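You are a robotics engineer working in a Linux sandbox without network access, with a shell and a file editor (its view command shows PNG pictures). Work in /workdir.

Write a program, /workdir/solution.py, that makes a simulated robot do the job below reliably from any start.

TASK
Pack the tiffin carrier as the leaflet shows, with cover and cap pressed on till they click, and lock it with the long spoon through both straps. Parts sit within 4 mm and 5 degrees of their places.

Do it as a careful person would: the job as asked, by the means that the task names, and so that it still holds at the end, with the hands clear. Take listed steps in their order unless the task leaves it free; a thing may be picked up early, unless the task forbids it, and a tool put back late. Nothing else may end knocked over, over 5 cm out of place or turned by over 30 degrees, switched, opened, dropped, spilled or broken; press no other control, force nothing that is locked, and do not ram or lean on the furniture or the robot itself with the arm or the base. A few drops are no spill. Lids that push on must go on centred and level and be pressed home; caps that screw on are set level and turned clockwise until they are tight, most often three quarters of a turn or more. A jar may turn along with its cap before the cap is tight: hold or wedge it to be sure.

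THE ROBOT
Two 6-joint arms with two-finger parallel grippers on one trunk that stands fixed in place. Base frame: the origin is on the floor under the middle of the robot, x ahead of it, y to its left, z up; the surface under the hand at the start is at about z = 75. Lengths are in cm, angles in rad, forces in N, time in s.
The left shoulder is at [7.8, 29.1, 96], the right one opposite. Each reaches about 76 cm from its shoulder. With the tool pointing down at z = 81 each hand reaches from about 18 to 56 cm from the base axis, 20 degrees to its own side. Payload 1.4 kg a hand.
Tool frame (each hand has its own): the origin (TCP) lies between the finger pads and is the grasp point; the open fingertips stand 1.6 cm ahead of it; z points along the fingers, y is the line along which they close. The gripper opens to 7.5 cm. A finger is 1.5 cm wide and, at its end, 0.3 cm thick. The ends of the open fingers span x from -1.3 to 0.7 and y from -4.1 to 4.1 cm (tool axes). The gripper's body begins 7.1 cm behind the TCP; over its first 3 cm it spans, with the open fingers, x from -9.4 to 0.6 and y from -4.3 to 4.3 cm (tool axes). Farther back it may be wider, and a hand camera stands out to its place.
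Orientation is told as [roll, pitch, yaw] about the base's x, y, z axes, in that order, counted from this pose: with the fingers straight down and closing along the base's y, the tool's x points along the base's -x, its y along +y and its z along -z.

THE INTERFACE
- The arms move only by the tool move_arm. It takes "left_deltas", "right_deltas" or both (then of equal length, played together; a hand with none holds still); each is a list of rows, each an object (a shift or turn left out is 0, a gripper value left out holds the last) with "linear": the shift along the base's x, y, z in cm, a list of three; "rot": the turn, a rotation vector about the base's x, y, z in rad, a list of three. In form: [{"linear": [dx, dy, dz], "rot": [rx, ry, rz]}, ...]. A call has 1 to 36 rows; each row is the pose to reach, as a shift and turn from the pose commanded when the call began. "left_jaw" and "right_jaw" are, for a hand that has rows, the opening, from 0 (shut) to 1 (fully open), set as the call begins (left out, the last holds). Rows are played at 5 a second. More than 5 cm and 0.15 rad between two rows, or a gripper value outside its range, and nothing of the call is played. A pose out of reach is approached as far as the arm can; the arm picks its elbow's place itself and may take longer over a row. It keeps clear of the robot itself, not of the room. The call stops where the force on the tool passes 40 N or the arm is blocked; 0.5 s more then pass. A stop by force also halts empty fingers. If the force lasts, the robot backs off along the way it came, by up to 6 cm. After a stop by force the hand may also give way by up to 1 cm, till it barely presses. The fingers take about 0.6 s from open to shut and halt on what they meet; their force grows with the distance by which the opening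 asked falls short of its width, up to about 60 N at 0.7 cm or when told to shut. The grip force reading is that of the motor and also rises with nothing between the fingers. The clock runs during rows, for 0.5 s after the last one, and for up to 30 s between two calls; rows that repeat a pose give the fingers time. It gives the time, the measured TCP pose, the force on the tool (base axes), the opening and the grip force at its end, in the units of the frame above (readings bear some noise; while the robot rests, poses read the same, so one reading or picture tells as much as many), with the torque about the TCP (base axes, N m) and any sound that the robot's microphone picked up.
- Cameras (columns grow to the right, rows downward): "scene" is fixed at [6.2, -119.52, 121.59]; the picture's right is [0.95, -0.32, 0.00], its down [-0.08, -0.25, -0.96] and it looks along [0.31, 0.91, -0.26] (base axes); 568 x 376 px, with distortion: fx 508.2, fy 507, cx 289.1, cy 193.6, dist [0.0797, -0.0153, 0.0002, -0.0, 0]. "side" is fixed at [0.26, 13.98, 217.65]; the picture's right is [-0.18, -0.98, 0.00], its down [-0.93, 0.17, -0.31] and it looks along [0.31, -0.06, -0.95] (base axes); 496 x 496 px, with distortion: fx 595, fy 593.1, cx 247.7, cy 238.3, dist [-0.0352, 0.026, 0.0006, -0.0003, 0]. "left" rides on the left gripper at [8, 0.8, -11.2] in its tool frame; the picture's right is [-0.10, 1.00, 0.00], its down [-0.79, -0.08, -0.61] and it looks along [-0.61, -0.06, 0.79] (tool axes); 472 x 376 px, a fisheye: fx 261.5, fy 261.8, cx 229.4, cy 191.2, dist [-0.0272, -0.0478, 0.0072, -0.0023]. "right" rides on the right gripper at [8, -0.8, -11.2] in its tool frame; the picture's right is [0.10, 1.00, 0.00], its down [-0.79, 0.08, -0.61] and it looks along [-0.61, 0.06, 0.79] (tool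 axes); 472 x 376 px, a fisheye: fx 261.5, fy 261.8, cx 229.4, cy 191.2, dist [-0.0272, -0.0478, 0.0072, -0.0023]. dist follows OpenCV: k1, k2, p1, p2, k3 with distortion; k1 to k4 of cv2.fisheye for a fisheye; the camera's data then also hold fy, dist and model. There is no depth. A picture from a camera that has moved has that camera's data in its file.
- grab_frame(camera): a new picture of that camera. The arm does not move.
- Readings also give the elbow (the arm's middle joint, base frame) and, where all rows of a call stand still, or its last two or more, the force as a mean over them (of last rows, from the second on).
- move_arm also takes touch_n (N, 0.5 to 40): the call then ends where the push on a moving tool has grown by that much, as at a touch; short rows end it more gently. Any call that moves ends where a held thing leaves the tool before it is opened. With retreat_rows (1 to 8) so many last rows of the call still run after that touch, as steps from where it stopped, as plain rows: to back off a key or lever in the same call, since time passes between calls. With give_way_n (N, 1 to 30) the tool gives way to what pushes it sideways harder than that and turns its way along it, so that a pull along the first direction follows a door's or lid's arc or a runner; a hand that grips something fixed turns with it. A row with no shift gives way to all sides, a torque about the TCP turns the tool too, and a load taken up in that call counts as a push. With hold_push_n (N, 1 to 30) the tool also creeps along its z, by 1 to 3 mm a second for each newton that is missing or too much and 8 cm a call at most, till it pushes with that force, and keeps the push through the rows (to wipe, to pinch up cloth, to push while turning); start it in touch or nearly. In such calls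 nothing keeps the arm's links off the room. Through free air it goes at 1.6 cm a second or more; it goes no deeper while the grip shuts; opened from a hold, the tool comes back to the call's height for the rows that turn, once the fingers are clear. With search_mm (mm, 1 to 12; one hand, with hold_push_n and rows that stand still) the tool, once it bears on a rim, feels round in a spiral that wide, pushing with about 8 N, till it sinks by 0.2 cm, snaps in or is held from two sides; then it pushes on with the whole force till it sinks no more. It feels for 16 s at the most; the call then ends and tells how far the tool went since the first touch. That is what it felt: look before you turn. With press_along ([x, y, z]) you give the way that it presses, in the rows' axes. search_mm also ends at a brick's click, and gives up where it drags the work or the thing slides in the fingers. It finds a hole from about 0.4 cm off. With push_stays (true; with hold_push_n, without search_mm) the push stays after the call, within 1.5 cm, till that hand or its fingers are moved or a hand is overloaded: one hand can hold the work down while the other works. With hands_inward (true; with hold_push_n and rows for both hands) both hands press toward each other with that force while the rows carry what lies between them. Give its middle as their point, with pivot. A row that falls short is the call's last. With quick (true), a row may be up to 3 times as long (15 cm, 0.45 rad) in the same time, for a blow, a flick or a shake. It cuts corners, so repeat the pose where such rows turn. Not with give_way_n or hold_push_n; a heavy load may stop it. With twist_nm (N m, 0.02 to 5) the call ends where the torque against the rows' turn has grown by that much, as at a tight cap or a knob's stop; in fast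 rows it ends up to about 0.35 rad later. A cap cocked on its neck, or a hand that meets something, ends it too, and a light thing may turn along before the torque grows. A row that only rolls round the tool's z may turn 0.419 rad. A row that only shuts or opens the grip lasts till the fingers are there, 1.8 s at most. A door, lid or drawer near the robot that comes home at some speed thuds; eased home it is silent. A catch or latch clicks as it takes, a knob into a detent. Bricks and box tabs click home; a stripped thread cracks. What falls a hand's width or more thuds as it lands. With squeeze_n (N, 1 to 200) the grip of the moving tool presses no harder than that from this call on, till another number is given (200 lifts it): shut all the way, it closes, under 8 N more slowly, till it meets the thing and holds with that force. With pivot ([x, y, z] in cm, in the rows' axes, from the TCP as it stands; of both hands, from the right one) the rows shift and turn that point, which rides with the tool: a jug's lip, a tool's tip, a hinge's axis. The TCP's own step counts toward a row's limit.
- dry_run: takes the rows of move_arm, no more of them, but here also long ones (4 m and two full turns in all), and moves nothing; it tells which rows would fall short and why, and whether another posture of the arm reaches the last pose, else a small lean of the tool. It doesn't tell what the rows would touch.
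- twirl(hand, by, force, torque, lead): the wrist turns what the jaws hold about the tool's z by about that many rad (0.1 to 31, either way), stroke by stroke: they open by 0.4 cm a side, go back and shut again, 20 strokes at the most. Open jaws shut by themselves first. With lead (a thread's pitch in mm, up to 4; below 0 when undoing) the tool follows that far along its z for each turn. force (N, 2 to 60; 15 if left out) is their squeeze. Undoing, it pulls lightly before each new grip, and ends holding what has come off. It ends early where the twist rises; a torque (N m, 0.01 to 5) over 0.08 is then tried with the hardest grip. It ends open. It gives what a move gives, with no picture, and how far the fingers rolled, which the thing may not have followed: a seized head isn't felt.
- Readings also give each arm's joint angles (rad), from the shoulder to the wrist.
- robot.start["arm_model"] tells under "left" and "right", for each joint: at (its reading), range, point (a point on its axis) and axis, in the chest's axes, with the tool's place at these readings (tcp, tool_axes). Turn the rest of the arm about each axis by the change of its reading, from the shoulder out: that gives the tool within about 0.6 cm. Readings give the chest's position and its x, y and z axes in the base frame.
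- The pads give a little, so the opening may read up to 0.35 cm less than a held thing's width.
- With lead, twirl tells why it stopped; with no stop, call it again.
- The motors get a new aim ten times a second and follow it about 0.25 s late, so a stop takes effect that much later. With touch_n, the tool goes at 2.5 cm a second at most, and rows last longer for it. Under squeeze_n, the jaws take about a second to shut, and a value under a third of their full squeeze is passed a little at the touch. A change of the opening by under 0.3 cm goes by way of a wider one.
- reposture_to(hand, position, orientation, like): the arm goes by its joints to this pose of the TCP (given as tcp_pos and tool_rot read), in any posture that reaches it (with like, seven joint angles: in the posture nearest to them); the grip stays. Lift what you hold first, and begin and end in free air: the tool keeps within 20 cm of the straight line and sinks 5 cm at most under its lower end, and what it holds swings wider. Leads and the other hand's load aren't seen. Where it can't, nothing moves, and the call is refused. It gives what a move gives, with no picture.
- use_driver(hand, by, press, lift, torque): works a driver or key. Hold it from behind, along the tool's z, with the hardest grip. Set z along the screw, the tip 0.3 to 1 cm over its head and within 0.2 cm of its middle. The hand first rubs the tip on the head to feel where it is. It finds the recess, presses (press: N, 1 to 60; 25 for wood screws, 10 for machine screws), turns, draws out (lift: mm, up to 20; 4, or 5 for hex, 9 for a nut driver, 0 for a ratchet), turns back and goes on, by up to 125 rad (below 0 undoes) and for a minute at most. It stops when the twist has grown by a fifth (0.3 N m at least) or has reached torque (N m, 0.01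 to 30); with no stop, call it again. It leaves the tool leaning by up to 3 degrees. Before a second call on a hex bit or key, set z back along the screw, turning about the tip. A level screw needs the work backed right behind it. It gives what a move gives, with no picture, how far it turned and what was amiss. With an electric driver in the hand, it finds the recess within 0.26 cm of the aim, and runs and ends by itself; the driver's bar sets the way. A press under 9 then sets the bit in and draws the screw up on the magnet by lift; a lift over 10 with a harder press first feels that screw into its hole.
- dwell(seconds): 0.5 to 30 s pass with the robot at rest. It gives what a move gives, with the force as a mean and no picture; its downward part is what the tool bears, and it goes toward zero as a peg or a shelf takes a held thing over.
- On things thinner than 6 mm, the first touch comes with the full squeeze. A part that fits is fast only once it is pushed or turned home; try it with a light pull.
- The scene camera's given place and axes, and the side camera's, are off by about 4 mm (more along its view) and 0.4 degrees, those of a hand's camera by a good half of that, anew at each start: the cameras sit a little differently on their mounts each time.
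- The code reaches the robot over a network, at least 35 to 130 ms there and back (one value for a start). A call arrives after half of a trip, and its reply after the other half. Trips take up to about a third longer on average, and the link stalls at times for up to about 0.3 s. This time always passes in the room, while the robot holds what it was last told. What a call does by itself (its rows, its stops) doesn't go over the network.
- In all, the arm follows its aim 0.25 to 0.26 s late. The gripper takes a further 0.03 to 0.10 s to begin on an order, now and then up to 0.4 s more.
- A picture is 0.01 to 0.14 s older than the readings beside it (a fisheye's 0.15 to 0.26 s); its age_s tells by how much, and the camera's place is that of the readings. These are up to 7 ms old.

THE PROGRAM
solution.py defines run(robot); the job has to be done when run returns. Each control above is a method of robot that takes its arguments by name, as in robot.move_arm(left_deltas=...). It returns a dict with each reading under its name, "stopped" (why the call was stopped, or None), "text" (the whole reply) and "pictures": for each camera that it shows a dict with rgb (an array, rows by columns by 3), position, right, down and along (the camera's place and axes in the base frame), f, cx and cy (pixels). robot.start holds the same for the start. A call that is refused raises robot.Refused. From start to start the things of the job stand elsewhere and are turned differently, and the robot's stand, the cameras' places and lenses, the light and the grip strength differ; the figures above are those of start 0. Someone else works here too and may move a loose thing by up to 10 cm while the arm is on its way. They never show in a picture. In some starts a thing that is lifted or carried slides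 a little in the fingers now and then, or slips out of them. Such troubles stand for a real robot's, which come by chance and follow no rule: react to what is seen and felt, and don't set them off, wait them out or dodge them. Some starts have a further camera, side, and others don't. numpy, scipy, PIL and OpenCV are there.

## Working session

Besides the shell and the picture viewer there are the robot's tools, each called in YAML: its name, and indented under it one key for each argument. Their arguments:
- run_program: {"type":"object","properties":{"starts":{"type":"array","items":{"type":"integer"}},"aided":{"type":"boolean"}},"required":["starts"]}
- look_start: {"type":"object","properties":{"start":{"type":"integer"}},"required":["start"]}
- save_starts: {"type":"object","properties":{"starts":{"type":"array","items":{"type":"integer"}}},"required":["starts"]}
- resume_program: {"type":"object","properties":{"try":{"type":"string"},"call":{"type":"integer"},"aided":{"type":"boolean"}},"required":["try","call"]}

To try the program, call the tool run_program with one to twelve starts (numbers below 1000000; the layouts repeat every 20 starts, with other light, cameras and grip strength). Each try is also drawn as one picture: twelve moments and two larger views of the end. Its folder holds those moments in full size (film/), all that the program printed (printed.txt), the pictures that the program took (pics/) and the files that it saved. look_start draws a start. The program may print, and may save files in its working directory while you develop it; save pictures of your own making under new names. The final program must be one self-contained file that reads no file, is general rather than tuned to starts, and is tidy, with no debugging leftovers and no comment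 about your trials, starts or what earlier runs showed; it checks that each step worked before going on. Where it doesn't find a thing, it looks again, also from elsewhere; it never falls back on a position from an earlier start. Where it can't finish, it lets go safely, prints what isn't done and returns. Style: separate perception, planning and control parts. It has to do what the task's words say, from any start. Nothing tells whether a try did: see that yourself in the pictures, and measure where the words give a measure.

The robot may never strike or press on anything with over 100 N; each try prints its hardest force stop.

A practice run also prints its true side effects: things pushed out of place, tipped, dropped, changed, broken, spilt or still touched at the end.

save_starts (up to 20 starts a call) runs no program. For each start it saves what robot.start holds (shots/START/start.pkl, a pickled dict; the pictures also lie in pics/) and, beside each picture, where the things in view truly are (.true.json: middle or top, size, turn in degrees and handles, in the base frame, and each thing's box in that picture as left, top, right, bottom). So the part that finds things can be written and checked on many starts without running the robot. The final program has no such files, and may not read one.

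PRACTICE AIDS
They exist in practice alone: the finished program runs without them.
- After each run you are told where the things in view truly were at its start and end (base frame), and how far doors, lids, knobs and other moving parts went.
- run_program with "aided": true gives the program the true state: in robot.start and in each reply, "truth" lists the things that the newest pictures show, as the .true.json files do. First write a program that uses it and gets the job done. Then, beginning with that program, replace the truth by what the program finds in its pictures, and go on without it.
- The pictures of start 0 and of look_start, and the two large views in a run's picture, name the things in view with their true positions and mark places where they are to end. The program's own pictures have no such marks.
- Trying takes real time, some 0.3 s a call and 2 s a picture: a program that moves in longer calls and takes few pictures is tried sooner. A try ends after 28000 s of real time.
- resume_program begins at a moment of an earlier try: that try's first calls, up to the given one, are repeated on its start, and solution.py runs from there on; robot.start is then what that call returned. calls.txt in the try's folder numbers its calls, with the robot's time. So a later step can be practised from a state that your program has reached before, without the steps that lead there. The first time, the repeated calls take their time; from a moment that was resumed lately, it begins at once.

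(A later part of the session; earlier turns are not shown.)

View /workdir/runs/048_start92/film.png

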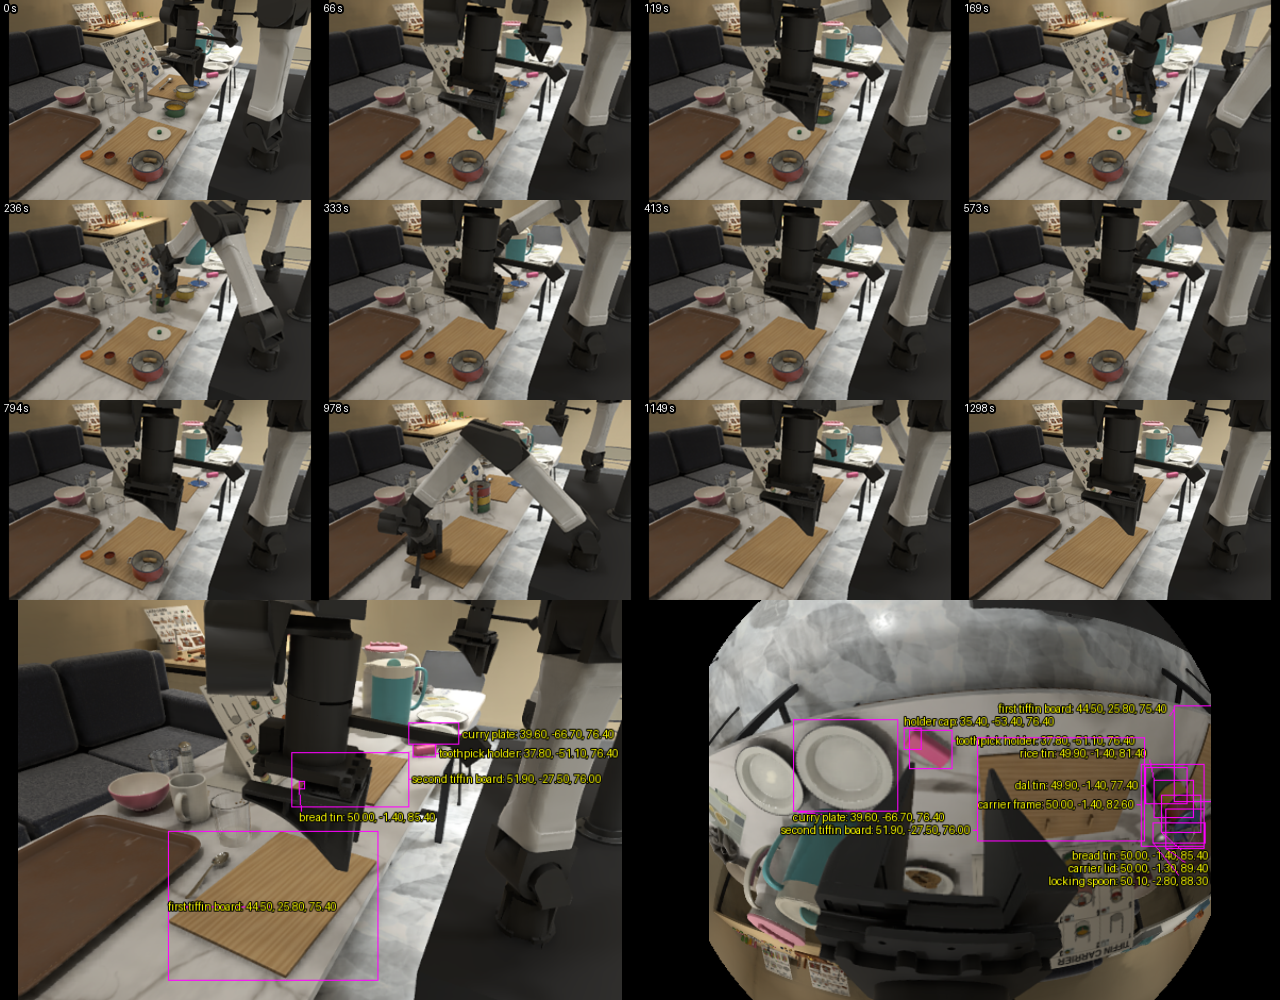

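View /workdir/runs/048_start88/film.png

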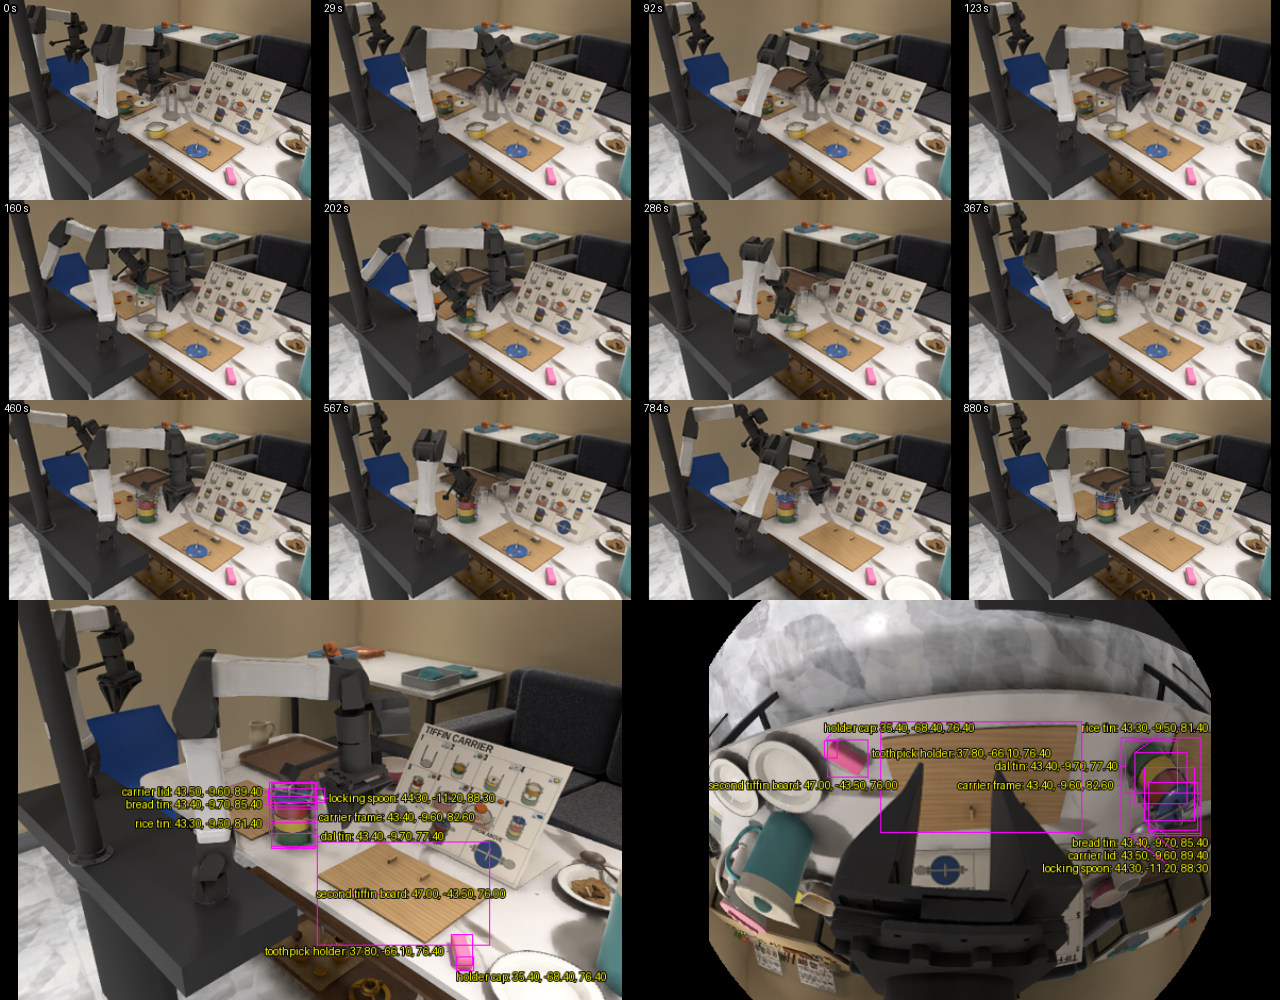

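```bash
cd /workdir; sed -n 1,216p src/c_models.py; ls tmp | head -150 | tr '\n' ' '
```

```text
class Patch:
    """Points of one colour: log red/green, log green/blue and log light against white, each with its spread."""

    def __init__(self, points, shade, normals=Z):
        self.points, self.normals = points, np.broadcast_to(normals, points.shape)
        self.mean, self.spread = np.array(shade, np.float32)

    def facing(self, eye):
        return (unit(eye - self.points) * self.normals).sum(1) > 0.45

    def likeness(self, tones):
        return 1 / (1 + np.square((tones - self.mean) / self.spread).sum(-1) ** 2)


class Shape:
    """Outlines to fit, solids that hide, patches to recognise it by, and a flat sketch to search with."""

    def __init__(self, outlines, solids, patches=(), sketch=()):
        self.outlines, self.solids, self.patches, self.sketch = outlines, solids, patches, sketch

    def hides(self, points, eye, margin=-0.02):
        hidden = np.zeros(len(points), bool)
        for solid in self.solids:
            hidden |= solid.hides(points, eye, margin)
        return hidden

    def edges(self, eye):
        edges = Edges.join([outline(eye) for outline in self.outlines])
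        return edges[~self.hides(edges.points, eye)]


# Each part's origin is the middle of its underside, with x through its ears or straps.
TINS, BOARDS = ('dal', 'rice', 'bread'), ('board1', 'board2')
TABLE, BOARD, BOARD_HALF = 75.0, 0.8, np.array([16, 11.5])
TIN_RADIUS, TIN_HEIGHT, TIN_EARS = 4.77, 4.0, (2.83, 3.41)
LID_RADIUS, LID_EARS, LID_BAR = 4.8, (0.15, 0.7), 3.5
PLATE_RADIUS, PLATE, STRAP_FACES, STRAP_HALF, STRAP_TOP, SLOT = 5.0, 0.3, (5.49, 5.76), 0.86, 15.22, (13.42, 14.04)
COVER_RADIUS, COVER_HEIGHT, KNOB_RADIUS, KNOB_TOP = 4.45, 0.41, 0.87, 1.39
CAP_RADIUS, CAP_HEIGHT, POT_RADIUS, POT_HEIGHT, RING_TOP = 2.1, 0.95, 1.8, 2.55, 0.95
SPOON_REST, SPOON_TIP, BOWL, BOWL_RADII = 2.18, -8.95, np.array([6.8, 0, -0.2]), np.array([2.19, 1.51, 0.35])
STEM_WIDTH, SPOON_LYING = 0.75, pose(Z * 0.27, turn(Y * -0.017))

SHADES = {'dal': [(0.22, 0.85, -0.15), (0.14, 0.45, 0.6)], 'cream': [(0.01, 0.05, 0.03), (0.1, 0.11, 0.5)],
          'orange': [(0.52, 0.6, 0.05), (0.18, 0.32, 0.6)], 'knob': [(-0.38, 0.25, -0.45), (0.28, 0.22, 0.6)],
          'pickle': [(0.5, 0.22, -0.65), (0.36, 0.28, 0.9)], 'steel': [(0.01, 0.02, -0.15), (0.14, 0.16, 0.9)],
          'blue': [(-0.26, -0.36, -0.2), (0.18, 0.18, 0.7)], 'wood': [(0.17, 0.28, -0.1), (0.1, 0.12, 0.6)],
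          'green': [(-0.17, 0.3, -0.85), (0.2, 0.28, 0.65)], 'yellow': [(0.12, 0.52, -0.33), (0.16, 0.36, 0.6)],
          'red': [(0.5, 0.22, -0.62), (0.33, 0.3, 0.65)], 'dim orange': [(0.52, 0.6, -0.4), (0.22, 0.38, 1.0)],
          'mirror': [(0.04, 0.08, -0.35), (0.2, 0.25, 1.1)], 'mirrored floor': [(0.09, 0.15, -0.45), (0.24, 0.34, 1.1)]}


def dots(inner, outer, z):
    return np.vstack([ring(radius, z, 7 + 2 * i) for i, radius in enumerate(np.linspace(inner, outer, 3))])


def round_sketch(radius, z, count=24):
    return ring(radius, z, count), ring(1, 0, count)


def ears(low, high):
    outlines, solids = [], []
    for s in (1, -1):
        def box(x0, x1, y0, y1):
            return corners((s * x0, s * x1), (y0, y1), (low, high))
        style = dict(weight=0.7, group=EARS)
        outlines += [facets(Block(box(4.5, 6.17, -1.3, 1.3)).edges(), 0.22, keep=lambda p: np.abs(p[:, 0]) > 4.9, **style),
                     facets(hole_edges(box(5.35, 5.89, -1, 1), Z), 0.22, crease=1.0, hole=True, **style)]
        solids += [Block(box(*span)) for span in ((4.6, 5.35, -1.3, 1.3), (5.88, 6.17, -1.3, 1.3),
                                                  (4.7, 6.17, 1, 1.3), (4.7, 6.17, -1.3, -1))]
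    return outlines, solids


def tin_shape(colour, shade, filling):
    outlines, solids = ears(*TIN_EARS)
    outlines += [hoop(4.66, TIN_HEIGHT - 0.13, 0.14, 64, colour=DARK),
                 circle(TIN_RADIUS, 0.22, 56, 'near', colour=colour, weight=0.6, group=REST),
                 flanks(TIN_RADIUS, 0.5, 2.6, 5, colour=colour, weight=0.6, group=REST)]
    solids += [Wall(TIN_RADIUS - 0.12, 0.2, TIN_HEIGHT - 0.28), Disc(TIN_RADIUS - 0.15, 0.2)]
    return Shape(outlines, solids, filling + [wall_patch(TIN_RADIUS, (0.9, 1.9), shade)], round_sketch(4.66, TIN_HEIGHT - 0.13))


def lid_shape():
    outlines, solids = ears(*LID_EARS)
    rim = circle(LID_RADIUS, 0.45, 80, colour=BLUE)(Z)
    rim = rim[np.abs(rim.points[:, 1]) > 1.5]
    outlines += [lambda eye: rim, wire(spaced((0, -1.3, LID_BAR), (0, 1.3, LID_BAR), 0.3), Y, 0.39, group=EARS)]
    outlines += [wire(spaced((0, y, 1.5), (0, y, 2.4), 0.3), Z, 0.39, weight=0.4, group=REST) for y in (2.0, -2.0)]
    solids += [Disc(LID_RADIUS - 0.05, 0.45), Disc(3.2, 0.85),
               Block(corners((-0.27, 0.27), (-2.2, 2.2), (LID_BAR - 0.27, LID_BAR + 0.27)))]
    return Shape(outlines, solids, [Patch(dots(2.6, 4.1, 0.9), SHADES['blue'])], round_sketch(LID_RADIUS, 0.45))


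def frame_shape():
    top = circle(PLATE_RADIUS, PLATE, 72)(Z)
    top = top[np.abs(top.points[:, 1]) > 1.0]
    outlines = [lambda eye: top, circle(PLATE_RADIUS, 0, 72, 'near', weight=0.5)]
    solids = [Disc(PLATE_RADIUS - 0.05, PLATE)]
    for s in (1, -1):
        xs, ys = s * np.array(STRAP_FACES), (-STRAP_HALF, STRAP_HALF)
        tip = corners(xs, (-0.39, 0.39), (STRAP_TOP,))
        whole = Block(np.vstack([corners(xs, ys, (0, 14.45)), tip]))
        outlines += [facets(whole.edges(), 0.55, keep=lambda p: (p[:, 2] > 0.4) & (p[:, 2] < 13), group=REST),
                     facets(whole.edges(), 0.22, keep=lambda p: p[:, 2] >= 13, group=EARS),
                     facets(hole_edges(corners(xs, (-0.52, 0.52), SLOT), X), 0.22, crease=0.7, hole=True, group=EARS)]
        solids += [Block(corners(xs, ys, (0, SLOT[0]))), Block(np.vstack([corners(xs, ys, (SLOT[1], 14.45)), tip]))]
        solids += [Block(corners(xs, (t * 0.52, t * STRAP_HALF), (13, 14.3))) for t in (1, -1)]
    return Shape(outlines, solids, [Patch(dots(1, 4, PLATE), SHADES['steel'])], round_sketch(PLATE_RADIUS, PLATE))


def can(radius, low, high, count, **style):
    return [end(radius, high, 1, count, **style), end(radius, low, -1, count, **style), flanks(radius, low + 0.25, high - 0.25, 3, **style)]


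def wall_patch(radius, heights, shade):
    return Patch(np.vstack([ring(radius, z, 28) for z in heights]), SHADES[shade], np.tile(ring(1, 0, 28), (len(heights), 1)))


def cover_shape():
    outlines = can(KNOB_RADIUS, COVER_HEIGHT, KNOB_TOP, 24, colour=GREEN) + [circle(COVER_RADIUS, COVER_HEIGHT, 64, group=REST)]
    solids = [Disc(COVER_RADIUS - 0.05, COVER_HEIGHT - 0.02), Wall(KNOB_RADIUS - 0.05, 0, KNOB_TOP), Disc(KNOB_RADIUS - 0.05, KNOB_TOP - 0.02)]
    patches = [Patch(dots(0.1, 0.5, KNOB_TOP), SHADES['knob']), Patch(dots(2.2, 3.7, COVER_HEIGHT), SHADES['cream'])]
    return Shape(outlines, solids, patches, round_sketch(COVER_RADIUS, COVER_HEIGHT))


def cap_shape():
    outlines = [end(2.05, CAP_HEIGHT, 1, 48, 0.4, colour=ORANGE), end(2.09, 0, -1, 48, colour=ORANGE), flanks(2.09, 0.25, 0.75, 3, colour=ORANGE),
                circle(1.8, 0.01, 44, weight=0.7, group=EARS)]
    solids = [Wall(2.0, 0, CAP_HEIGHT), Disc(2.0, CAP_HEIGHT - 0.02)]
    patches = [Patch(dots(0.4, 1.6, CAP_HEIGHT), SHADES['orange']), Patch(dots(0.4, 1.5, 0), SHADES['dim orange'], -Z),
               wall_patch(CAP_RADIUS, (0.5,), 'dim orange')]
    return Shape(outlines, solids, patches, round_sketch(CAP_RADIUS, 0.6))


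def pot_shape():
    style = dict(weight=0.5, group=REST)
    outlines = [end(POT_RADIUS, POT_HEIGHT - 0.07, 1, 36, **style), end(POT_RADIUS, 0, -1, 36, 0.4, **style),
                flanks(POT_RADIUS, 0.25, POT_HEIGHT - 0.3, 6, **style), from_above(circle(1.65, POT_HEIGHT, 44, colour=RED))]
    solids = [Wall(POT_RADIUS - 0.05, 0, POT_HEIGHT - 0.1), Disc(1.6, 2.0), Disc(POT_RADIUS - 0.05, 0.02)]
    patches = [Patch(dots(0.3, 1.1, POT_HEIGHT), SHADES['pickle']), Patch(dots(0.3, 1.4, 0), SHADES['mirrored floor'], -Z),
               wall_patch(POT_RADIUS, (0.7, 1.8), 'mirror')]
    return Shape(outlines, solids, patches, round_sketch(1.65, POT_HEIGHT))


def spoon_shape():
    def border(z, weight):
        parts = []
        for s in (1, -1):
            tip, shoulder, neck = np.array([(SPOON_TIP, s * 0.16, z), (-8.1, s * STEM_WIDTH / 2, z), (4.4, s * STEM_WIDTH / 2, z)])
            parts += [Edges(spaced(shoulder, neck, 0.45), X, s * Y, weight=weight),
                      Edges(spaced(tip, shoulder, 0.2), unit(shoulder - tip), s * Y, weight=weight, group=EARS),
                      Edges(tip[None] * (1, 0.3, 1), Y, -X, weight=weight, group=EARS)]
        return Edges.join(parts)
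    upper, lower = border(0.125, 1.0), border(-0.125, 0.3)
    outlines = [lambda eye: upper, lambda eye: lower[(unit(eye - lower.points) * lower.outward).sum(1) > 0.55],
                ellipsoid(BOWL + Z * 0.2, BOWL_RADII, 36, group=REST)]
    stem = Block(corners((-8.6, 4.8), (-0.3, 0.3), (-0.1, 0.1)))
    bowl = Block(np.vstack([ring(0.93, 0.57, 12), Z * 1.4, -Z * 0.9]) * BOWL_RADII + BOWL)
    patch = Patch(np.vstack([spaced((-8, 0, 0.15), (4, 0, 0.15), 1.0), ring(0.7, 0.35, 10) + BOWL]), SHADES['steel'])
    sides = np.vstack([spaced((-8.4, y, 0), (4.4, y, 0), 1.4) for y in (0.4, -0.4)])
    sketch = (np.vstack([sides, ring(1, 0, 14) * BOWL_RADII + BOWL]),
              np.vstack([np.tile(Y, (len(sides), 1)), unit(ring(1, 0, 14) / BOWL_RADII)]))
    return Shape(outlines, [stem, bowl], [patch], sketch)


def board_shape():
    (a, b), top = BOARD_HALF, BOARD
    slab = Block(corners((-a, a), (-b, b), (0, top)))
    patch = Patch(corners(np.linspace(1 - a, a - 1, 6), np.linspace(1 - b, b - 1, 5), (top,)), SHADES['wood'])
    long = np.vstack([spaced((-a, y, top), (a, y, top), 3.5) for y in (b, -b)])
    short = np.vstack([spaced((x, -b, top), (x, b, top), 3.5) for x in (a, -a)])
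    sketch = np.vstack([long, short]), np.vstack([np.tile(Y, (len(long), 1)), np.tile(X, (len(short), 1))])
    return Shape([facets(slab.edges(), 1.0, crease=0, colour=WOOD)], [slab], [patch], sketch)


SHAPES = {'frame': frame_shape(), 'lid': lid_shape(), 'cover': cover_shape(), 'cap': cap_shape(), 'pot': pot_shape(),
          'dal': tin_shape(GREEN, 'green', [Patch(dots(1, 3, 2.1), SHADES['dal'])]),
          'rice': tin_shape(YELLOW, 'yellow', [Patch(dots(1, 3.3, 2.1), SHADES['cream'])]),
          'bread': tin_shape(RED, 'red', [Patch(dots(0.4, 1.4, 0.4), SHADES['steel'])]),
          'spoon': spoon_shape(), 'board1': board_shape(), 'board2': board_shape()}
RADII = {'frame': PLATE_RADIUS, 'lid': LID_RADIUS, 'cover': COVER_RADIUS, 'cap': CAP_RADIUS, 'pot': POT_RADIUS,
         'spoon': BOWL_RADII[1], **{tin: TIN_RADIUS for tin in TINS}}
HEIGHTS = {'cap': CAP_HEIGHT, 'pot': POT_HEIGHT}
ROUND, ROLLING, EARED, PRESSED = ('cover', 'cap', 'pot'), ('cap', 'pot'), TINS + ('lid',), ('cover', 'cap')
ORDER = ('dal', 'cover', 'rice', 'bread', 'pot', 'cap', 'lid', 'spoon')
SEATS = {'cover': ('dal', (0, 0, 2.3)), 'pot': ('bread', (0, 0, 0.4)), 'cap': ('pot', (0, 0, 1.9)), 'spoon': ('frame', (1.47, 0, sum(SLOT) / 2)),
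         **{name: ('frame', (0, 0, 0.4 + level * TIN_HEIGHT)) for level, name in enumerate(EARED)}}


def seat_height(name):
    """How high over the frame's underside a part belongs."""
    return 0.0 if name == 'frame' else seat_height(SEATS[name][0]) + SEATS[name][1][2]


def overturn(name):
    """The change of pose that stands a cap or pot on its head in the same place."""
    return pose(Z * HEIGHTS[name], turn(X * np.pi))


def hand_solids(opening):
    """The gripper in its own axes: both fingers first, then the rail, the motor, the camera's rod and the camera."""
    return gripper_at(round(opening * 10) / 10)


@functools.lru_cache(None)
def gripper_at(opening):
    solids = []
    for s in (1, -1):
        def level(x, thickness, z):
            return corners((x, 0.7), (s * opening / 2, s * (opening / 2 + thickness)), (z,))
        solids += [Block(np.vstack([level(-0.5, 0.3, 1.6), level(-2.9, 0.9, -1.0)])),
                   Block(np.vstack([level(-2.9, 0.9, -1.0), level(-5.2, 1.8, -3.3), level(-9.4, 2.7, -5.4), level(-9.4, 2.7, -6.4)]))]
    return solids + [Block(corners((-9.5, 0.7), (-4.3, 4.3), (-8.9, -5.6))), Block(corners((-9, -1.6), (-2.9, 2.9), (-11, -8.9))),
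                     Block(corners((-7.3, -1.5), (-2.9, 2.9), (-26, -11))), Block(corners((-1.6, 6.5), (-1.2, 1.2), (-12.2, -10.8))),
                     Block(corners((6.2, 9.8), (-2.2, 2.2), (-12.9, -9.5)))]
005_start0.jpg 006_start3.jpg 008_start20.jpg D24.pkl D27.pkl D31.pkl Ms.pkl __pycache__ _all.py a.jpg b.jpg base.py build.sh c.png c1.py c2.py c3.py cal.pkl cal0.jpg cal0.pkl cal5.jpg cal5.pkl cal9.jpg cal9.pkl cam.py capviews.pkl capvotes.pkl casts.pkl ctx.sh d1.py d2.py d3.py dev.py devsol.sh dr.py dr2.py dr3.py drops.py e.py e1.py e2.py e3.py e4.py e5.py ed.py f1.py flip.py fr.py frame.jpg g1.py gates.py gates2.py gt.sh harness.py k1.py kin.py l1.py l2.py lay.py m_left0.jpg m_left1.jpg m_right0.jpg m_right1.jpg m_scene0.jpg m_scene1.jpg m_side0.jpg m_side1.jpg p1.py p2.py p3.py p4.py p5.py p6.py pfit.py pv.py q1.py q2.py q3.py q4.py q5.py q6.py r1.py r2.py r3.py r4.py r5.py s1.py s2.py s3.py s4.py s5.py s6.py s7.py selfc.pkl show.py src_027 src_030 src_034 src_040 src_042 src_048 t1.py t2.py t3.py t4.py t5.py t6.py tab.py tin.jpg v1.py v2.py v3.py v4.py w1.py w2.py w3.py w4.out w4.py w5.py worlds.pkl worlds_bak.pkl x1.py x10.py x2.py x3.py x4.py x5.py x6.py x7.py x8.py x9.py y1.py y2.py y3.py y4.py y5.py y6.py y7.py y8.py y9.py zoom.py 
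```

```bash
cd /workdir; ls; ls runs | head -20; grep -l -i "leaflet" tmp/*.py; cat tmp/l1.py tmp/l2.py | head -70
```

```text
pics
runs
shots
solution.py
src
start0
tmp
002_start1
003_start0
004_start0
005_start0
006_start3
007_start0
007_start5
007_start9
008_start20
009_start0
009_start5
010_start20
010_start21
010_start22
010_start23
010_start24
010_start25
010_start26
010_start27
010_start28
from dev import *
out=pickle.load(open('/workdir/runs/024_start3/leaf.pkl','rb'))
grid([cv2.resize(np.asarray(d['rgb'])[::-1,::-1],None,fx=1.2,fy=1.2,interpolation=cv2.INTER_CUBIC) for d in out],3)
from dev import *
from scipy.optimize import least_squares
out=pickle.load(open('/workdir/runs/024_start3/leaf.pkl','rb')); ims=[]
for d in out[1:2]:
    pic=Picture('right',d); C=pic.given
    def rect(a,b,c,cx,cy,half,n):
        R=turn(np.array([0,0,b]))@turn(np.array([0,-a,0]))@turn(np.array([0,0,c]))
        u,v=np.meshgrid(np.linspace(-half,half,n),np.linspace(-half*.6,half*.6,int(n*.6)))
        P=np.array([61.5,-29.5,80.5])+(-(u+cx)[...,None]*Y-(v+cy)[...,None]*X)@R.T
        return pic.sample(pic.project(apply(inverse(C),P.reshape(-1,3))).reshape(u.shape+(2,)),pic.raw)
    ims.append(np.clip(rect(1.0,0,0.045,4.9,1.9,7.5,1500)[250:650]*1.2,0,255).astype(np.uint8))
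grid(ims,1)
```

```bash
cd /workdir/tmp; export OMP_NUM_THREADS=1; python l2.py; cp a.jpg b.jpg; python l1.py; ls -la a.jpg b.jpg
```

```text
-rw-r--r-- 1 agent agent 146178 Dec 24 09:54 a.jpg
-rw-r--r-- 1 agent agent  38144 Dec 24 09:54 b.jpg
```

View /workdir/tmp/b.jpg

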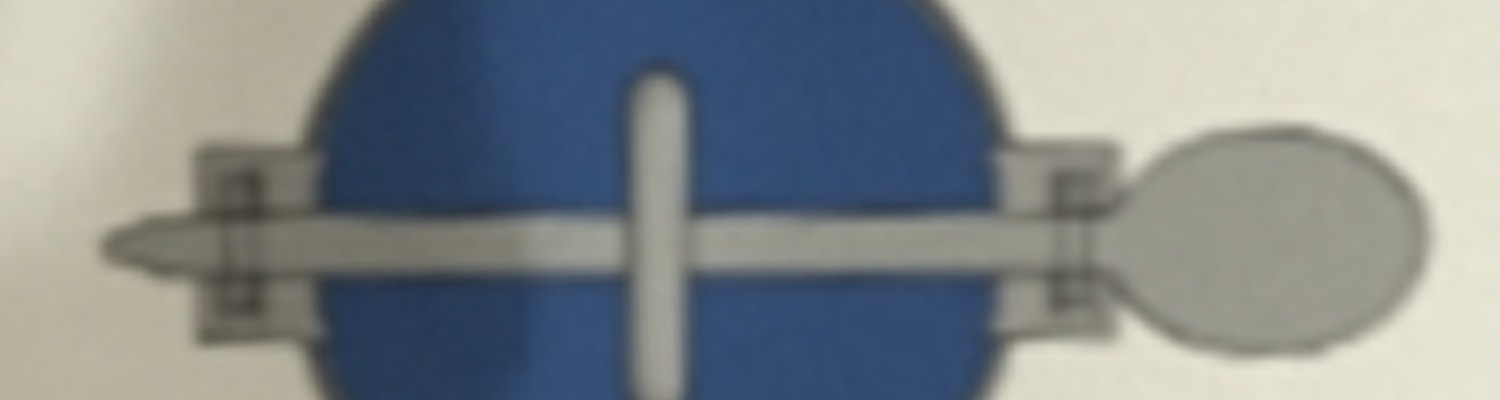

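View /workdir/tmp/a.jpg

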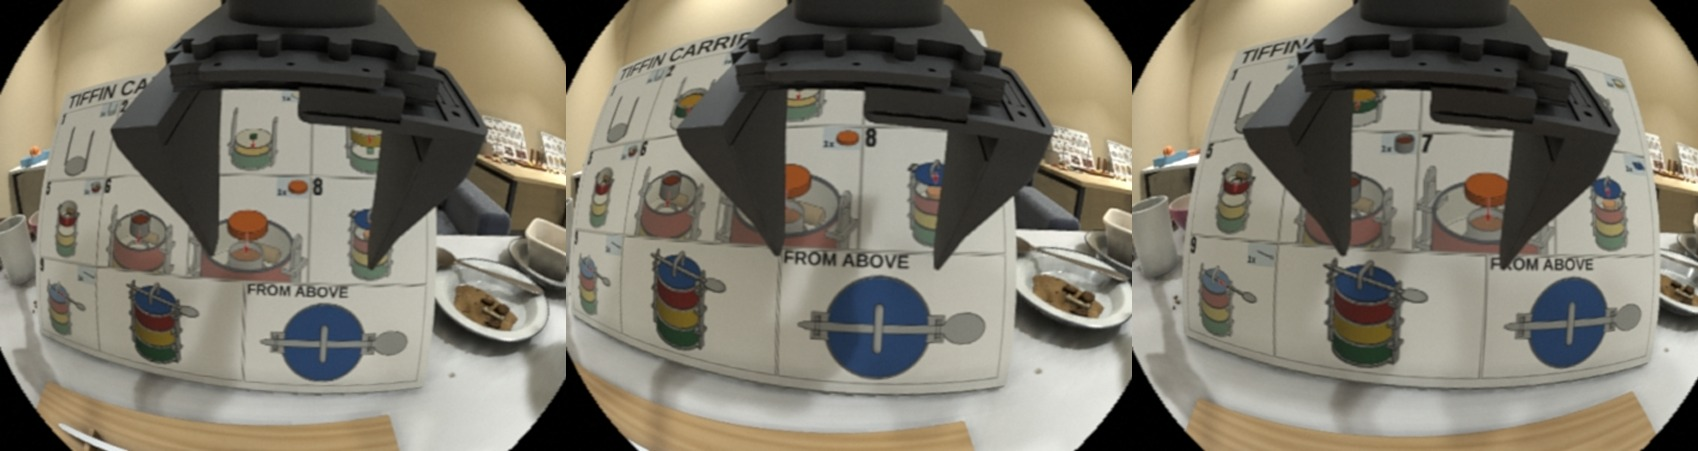

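```bash
cd /workdir; tail -42 runs/048_start88/calls.txt | cut -c1-150; ls runs/048_start88/pics | tail -24 | tr '\n' ' '; cat tmp/harness.py; cat tmp/devsol.sh
```

```text
433 809.6 s move_arm
434 811.5 s move_arm
435 811.6 s grab_frame
436 812.0 s grab_frame
437 814.0 s move_arm
438 815.9 s move_arm
439 817.7 s move_arm
440 817.9 s grab_frame
441 818.3 s grab_frame
442 821.5 s move_arm
443 821.7 s grab_frame
444 822.0 s grab_frame
445 824.1 s move_arm
446 824.2 s grab_frame
447 824.6 s grab_frame
448 827.0 s move_arm
449 827.2 s grab_frame
450 827.6 s grab_frame
451 829.4 s move_arm
452 829.6 s grab_frame
453 830.0 s grab_frame
454 831.8 s move_arm
455 832.0 s grab_frame
456 832.3 s grab_frame
457 836.6 s move_arm
458 836.8 s grab_frame
459 837.2 s grab_frame
460 837.5 s dry_run
461 842.2 s move_arm
462 846.9 s move_arm
463 847.2 s dry_run
464 852.9 s move_arm
465 853.0 s grab_frame
466 853.5 s dry_run
467 860.0 s move_arm
468 860.3 s dry_run
469 864.9 s move_arm
470 869.6 s move_arm
471 869.7 s grab_frame
472 870.2 s dry_run
473 874.9 s move_arm
474 879.5 s move_arm
492_left.json 492_left.png 493_right.json 493_right.png 496_left.json 496_left.png 497_right.json 497_right.png 499_left.json 499_left.png 500_right.json 500_right.png 502_left.json 502_left.png 503_right.json 503_right.png 505_left.json 505_left.png 506_right.json 506_right.png 512_right.json 512_right.png 518_left.json 518_left.png from dev import *
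import dev, traceback
BUDGET=700
class Budget(BaseException): pass
class Spy:
    def __init__(s,robot,base=0):
        s.r=robot; s.n=s.base=base; s.start=robot.start; s.Refused=robot.Refused; s.truth={}; s.log=open('calls.log','a'); s.pics=0; s.things=None
    def __getattr__(s,k):
        f=getattr(s.r,k)
        def g(**kw):
            s.n+=1
            if s.n>s.base+BUDGET: raise Budget()
            r=f(**kw)
            if k=='dry_run':
                if 'short' in r['text']: print(s.n,'dry',list(kw),re.sub(r'(, \d+)+','',r['text'])[:130],file=s.log,flush=True)
                return r
            if r.get('truth'):
                tr=r['truth']; s.things=tr['things'] if isinstance(tr,dict) else tr; s.truth=true_poses(s.things)
            if k=='grab_frame': s.pics+=1
            else:
                h='left' if 'left_deltas' in kw or kw.get('hand')=='left' else 'right'
                snd=[l for l in r['text'].split('\n') if l.strip() and not re.match(r'(time_s|(left|right)_[a-z_ ]*|chest [a-z]*|truth|\w+ joints allow.*of):',l)]+([r['stopped']] if r.get('stopped') else [])
                print(s.n,k[:4],h[0],len(kw.get(h+'_deltas',[])),{a:b for a,b in kw.items() if 'deltas' not in a and b is not None} or '',r[h+'_tcp_pos'],r[h+'_force'],r[h+'_opening'],np.array(r[h+'_joint angles'])[[0,1,3,4,5,6]] if snd else '',snd or '',file=s.log,flush=True)
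            s.last=r
            return r
        return g
    def __reduce__(s): return (dict,())
SPY=None; JOB=None
def log(*a): print(*a,file=SPY.log if SPY else sys.stdout,flush=True)
_fit=World.fit; _obs=Watch.observe
def observe(self,view,names):
    fits={}; tried={}
    def rec(w,v,n):
        f=_fit(w,v,n)
        if f is not None and (n not in fits or agreement(f)>agreement(fits[n])+.08): fits[n]=f; tried[n]=tried.get(n,-1)+1
        return f
    World.fit=rec
    try: q=_obs(self,view,names)
    finally: World.fit=_fit
    W=self.world; s=''
    for n,f in fits.items(): s+=' %s%s %.2f/%d/%.0f'%(n,'*'*tried[n],f.share(),f.count,f.surprise)
    log(SPY.n,'look',view.hand[0],s)
    os.makedirs('dbg',exist_ok=True)
    pickle.dump((view.hand,view.picture.data,{n:(f.relative,f.scan.edges.points,f.hits) for n,f in fits.items()},{n:W.pose(n) for n in list(W.local)+list(HANDS)},W.camera(view.hand),getattr(SPY,'things',None),view.postures),open('dbg/%03d.pkl'%SPY.n,'wb'))
    return q
Watch.observe=observe
_pi=Picture.__init__
def pinit(self,camera,data): _pi(self,camera,data); self.data=data
Picture.__init__=pinit
def after(cls,meth,fn):
    old=getattr(cls,meth)
    def new(self,*a,**k):
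        r=old(self,*a,**k); fn(self,r,*a); return r
    setattr(cls,meth,new)
def before(cls,meth,fn):
    old=getattr(cls,meth)
    def new(self,*a,**k):
        fn(self,*a); return old(self,*a,**k)
    setattr(cls,meth,new)
def state(F,r=None):
    rel,sp=F.world.between(F.base,F.name); k=[1,1,1,100,100,100]
    log('      ',F.name,twist_between(F.seat,rel)*k,'sd',np.sqrt(np.diag(sp))*k,('tip',F.misses(SPOON_TIP*X)) if F.name=='spoon' else '')
after(Fitting,'look',state)
before(Handling,'pick',lambda J,t:log('== pick',t.name,t.hand,'%.1f'%t.cost,'final' if t.final else ('odd',t.spare,width_of(t.name,t.grip),(J.world.pose(t.name)@t.grip)[:3,2]) if t.goal is None else t.goal[:3,3]))
after(Handling,'pick',lambda J,r,t:(log('   held',twist_between(inverse(t.grip),J.world.local[t.name])),checkpoint(JOB,t=t)))
after(Handling,'seat',lambda J,r,t:log('== seated',t.name,J.world.local[t.name][:3,3],'%.3f'%tilt_of(J.world.local[t.name]),SPY.truth.get(t.name,[np.eye(4)])[0][:3,3]-SPY.truth.get('frame',[np.eye(4)])[0][:3,3]))
after(Handling,'seat',lambda J,r,t:checkpoint(JOB))
before(Handling,'set_down',lambda J,t:log('== down',t.name,t.goal[:3,3],'tilt %.2f cost %.1f'%(tilt_of(t.goal),t.cost)))
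after(Handling,'set_down',lambda J,r,t:checkpoint(JOB))
after(Watch,'discover',lambda J,r:checkpoint(JOB))
before(Handling,'recover',lambda J:checkpoint(JOB))
after(Finder,'find',lambda F,r,n,*a:log('== find',n,r,(F.world.pose(n)[:3,3],F.world.pose(n)[:3,2]) if r else '') if len(F.world.local)==11 or not r else None)
after(Watch,'locate',lambda F,r,n:log('== locate',n,r,F.world.pose(n)[:3,3],F.world.pose(n)[:3,2]))
after(Finder,'search',lambda F,r,n,*a:log('   search',n,'%.2f'%r[0],r[1] and (r[1].pose(n)[:3,3],r[1].pose(n)[:3,2])) if len(F.world.local)==11 else None)
after(Handling,'sink',lambda J,r,h,t,*a:log('   sunk',twist_between(t,J.world.pose(h))))
_ti=Trouble.__init__
def tinit(self,*a): _ti(self,*a); log('!! TROUBLE',*a)
Trouble.__init__=tinit
def checkpoint(job,**extra):
    os.makedirs('ck',exist_ok=True); pickle.dump((job,extra),open('ck/%03d.pkl'%SPY.n,'wb')); log('[ck %d]'%SPY.n)
def begin(robot,resume=None):
    global SPY,JOB
    if resume is None:
        SPY=Spy(robot); JOB=Job(SPY); return JOB,{}
    run,n=resume; SPY=Spy(robot,n)
    job,extra=pickle.load(open('/workdir/runs/%s/ck/%03d.pkl'%(run,n),'rb')); job.rig.robot=SPY
    for a in job.rig.arms.values(): a.robot=SPY
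    if not hasattr(job,'hands'):
        job.hands=Handling(job.watch); job.transfer=None; job.planner.__init__(job.world); job.todo=[n for n in ORDER if job.world.parent[n] in (None,)+HANDS]; job.hands.clicked={n for n in PRESSED if n not in job.todo}
    fx=job.planner.__dict__.pop('fixtures',None)
    if fx is not None:
        a,b=fx[:10].mean(0),fx[10:].mean(0); u=unit(b-a); job.planner.rests=upright(a+5.7*u+0.5*Z,np.arctan2(u[1],u[0])); job.planner.returns=0; log('rests',job.planner.rests[:3,3])
    JOB=job; job.planner.__dict__.setdefault('failed',[]); job.watch.__dict__.setdefault('surveys',0)
    return job,extra
def go_on(job):
    job.watch.discover=lambda:None
    if any(a.astray for a in job.rig.arms.values()) or job.watch.lost: job.transfer=None; job.hands.recover()
    if len(job.todo)<len(ORDER) or job.world.parent['dal']: job.place_frame=lambda:True
    job.run()
_gs=lambda self:{k:v for k,v in self.__dict__.items() if k not in ('discover','place_frame')}
Job.__getstate__=_gs; Watch.__getstate__=_gs
def spy(): return SPY
_lg=Job.let_go
def let_go(self): traceback.print_exc(file=SPY.log); _lg(self)
Job.let_go=let_go
_run=Job.run
def run_(self):
    try: _run(self)
    except Budget: print('BUDGET spent',self.todo)
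Job.run=run_
#!/bin/bash
# devsol.sh  [RUN CALL]
if [ -z "$1" ]; then
cat > /workdir/solution.py <<F
import sys; sys.path.insert(0,'/workdir/tmp')
from harness import *
def run(robot):
    job,_=begin(robot); job.run()
F
else
cat > /workdir/solution.py <<F
import sys; sys.path.insert(0,'/workdir/tmp')
from harness import *
def run(robot):
    job,_=begin(robot,('$1',$2)); go_on(job)
F
fi
```

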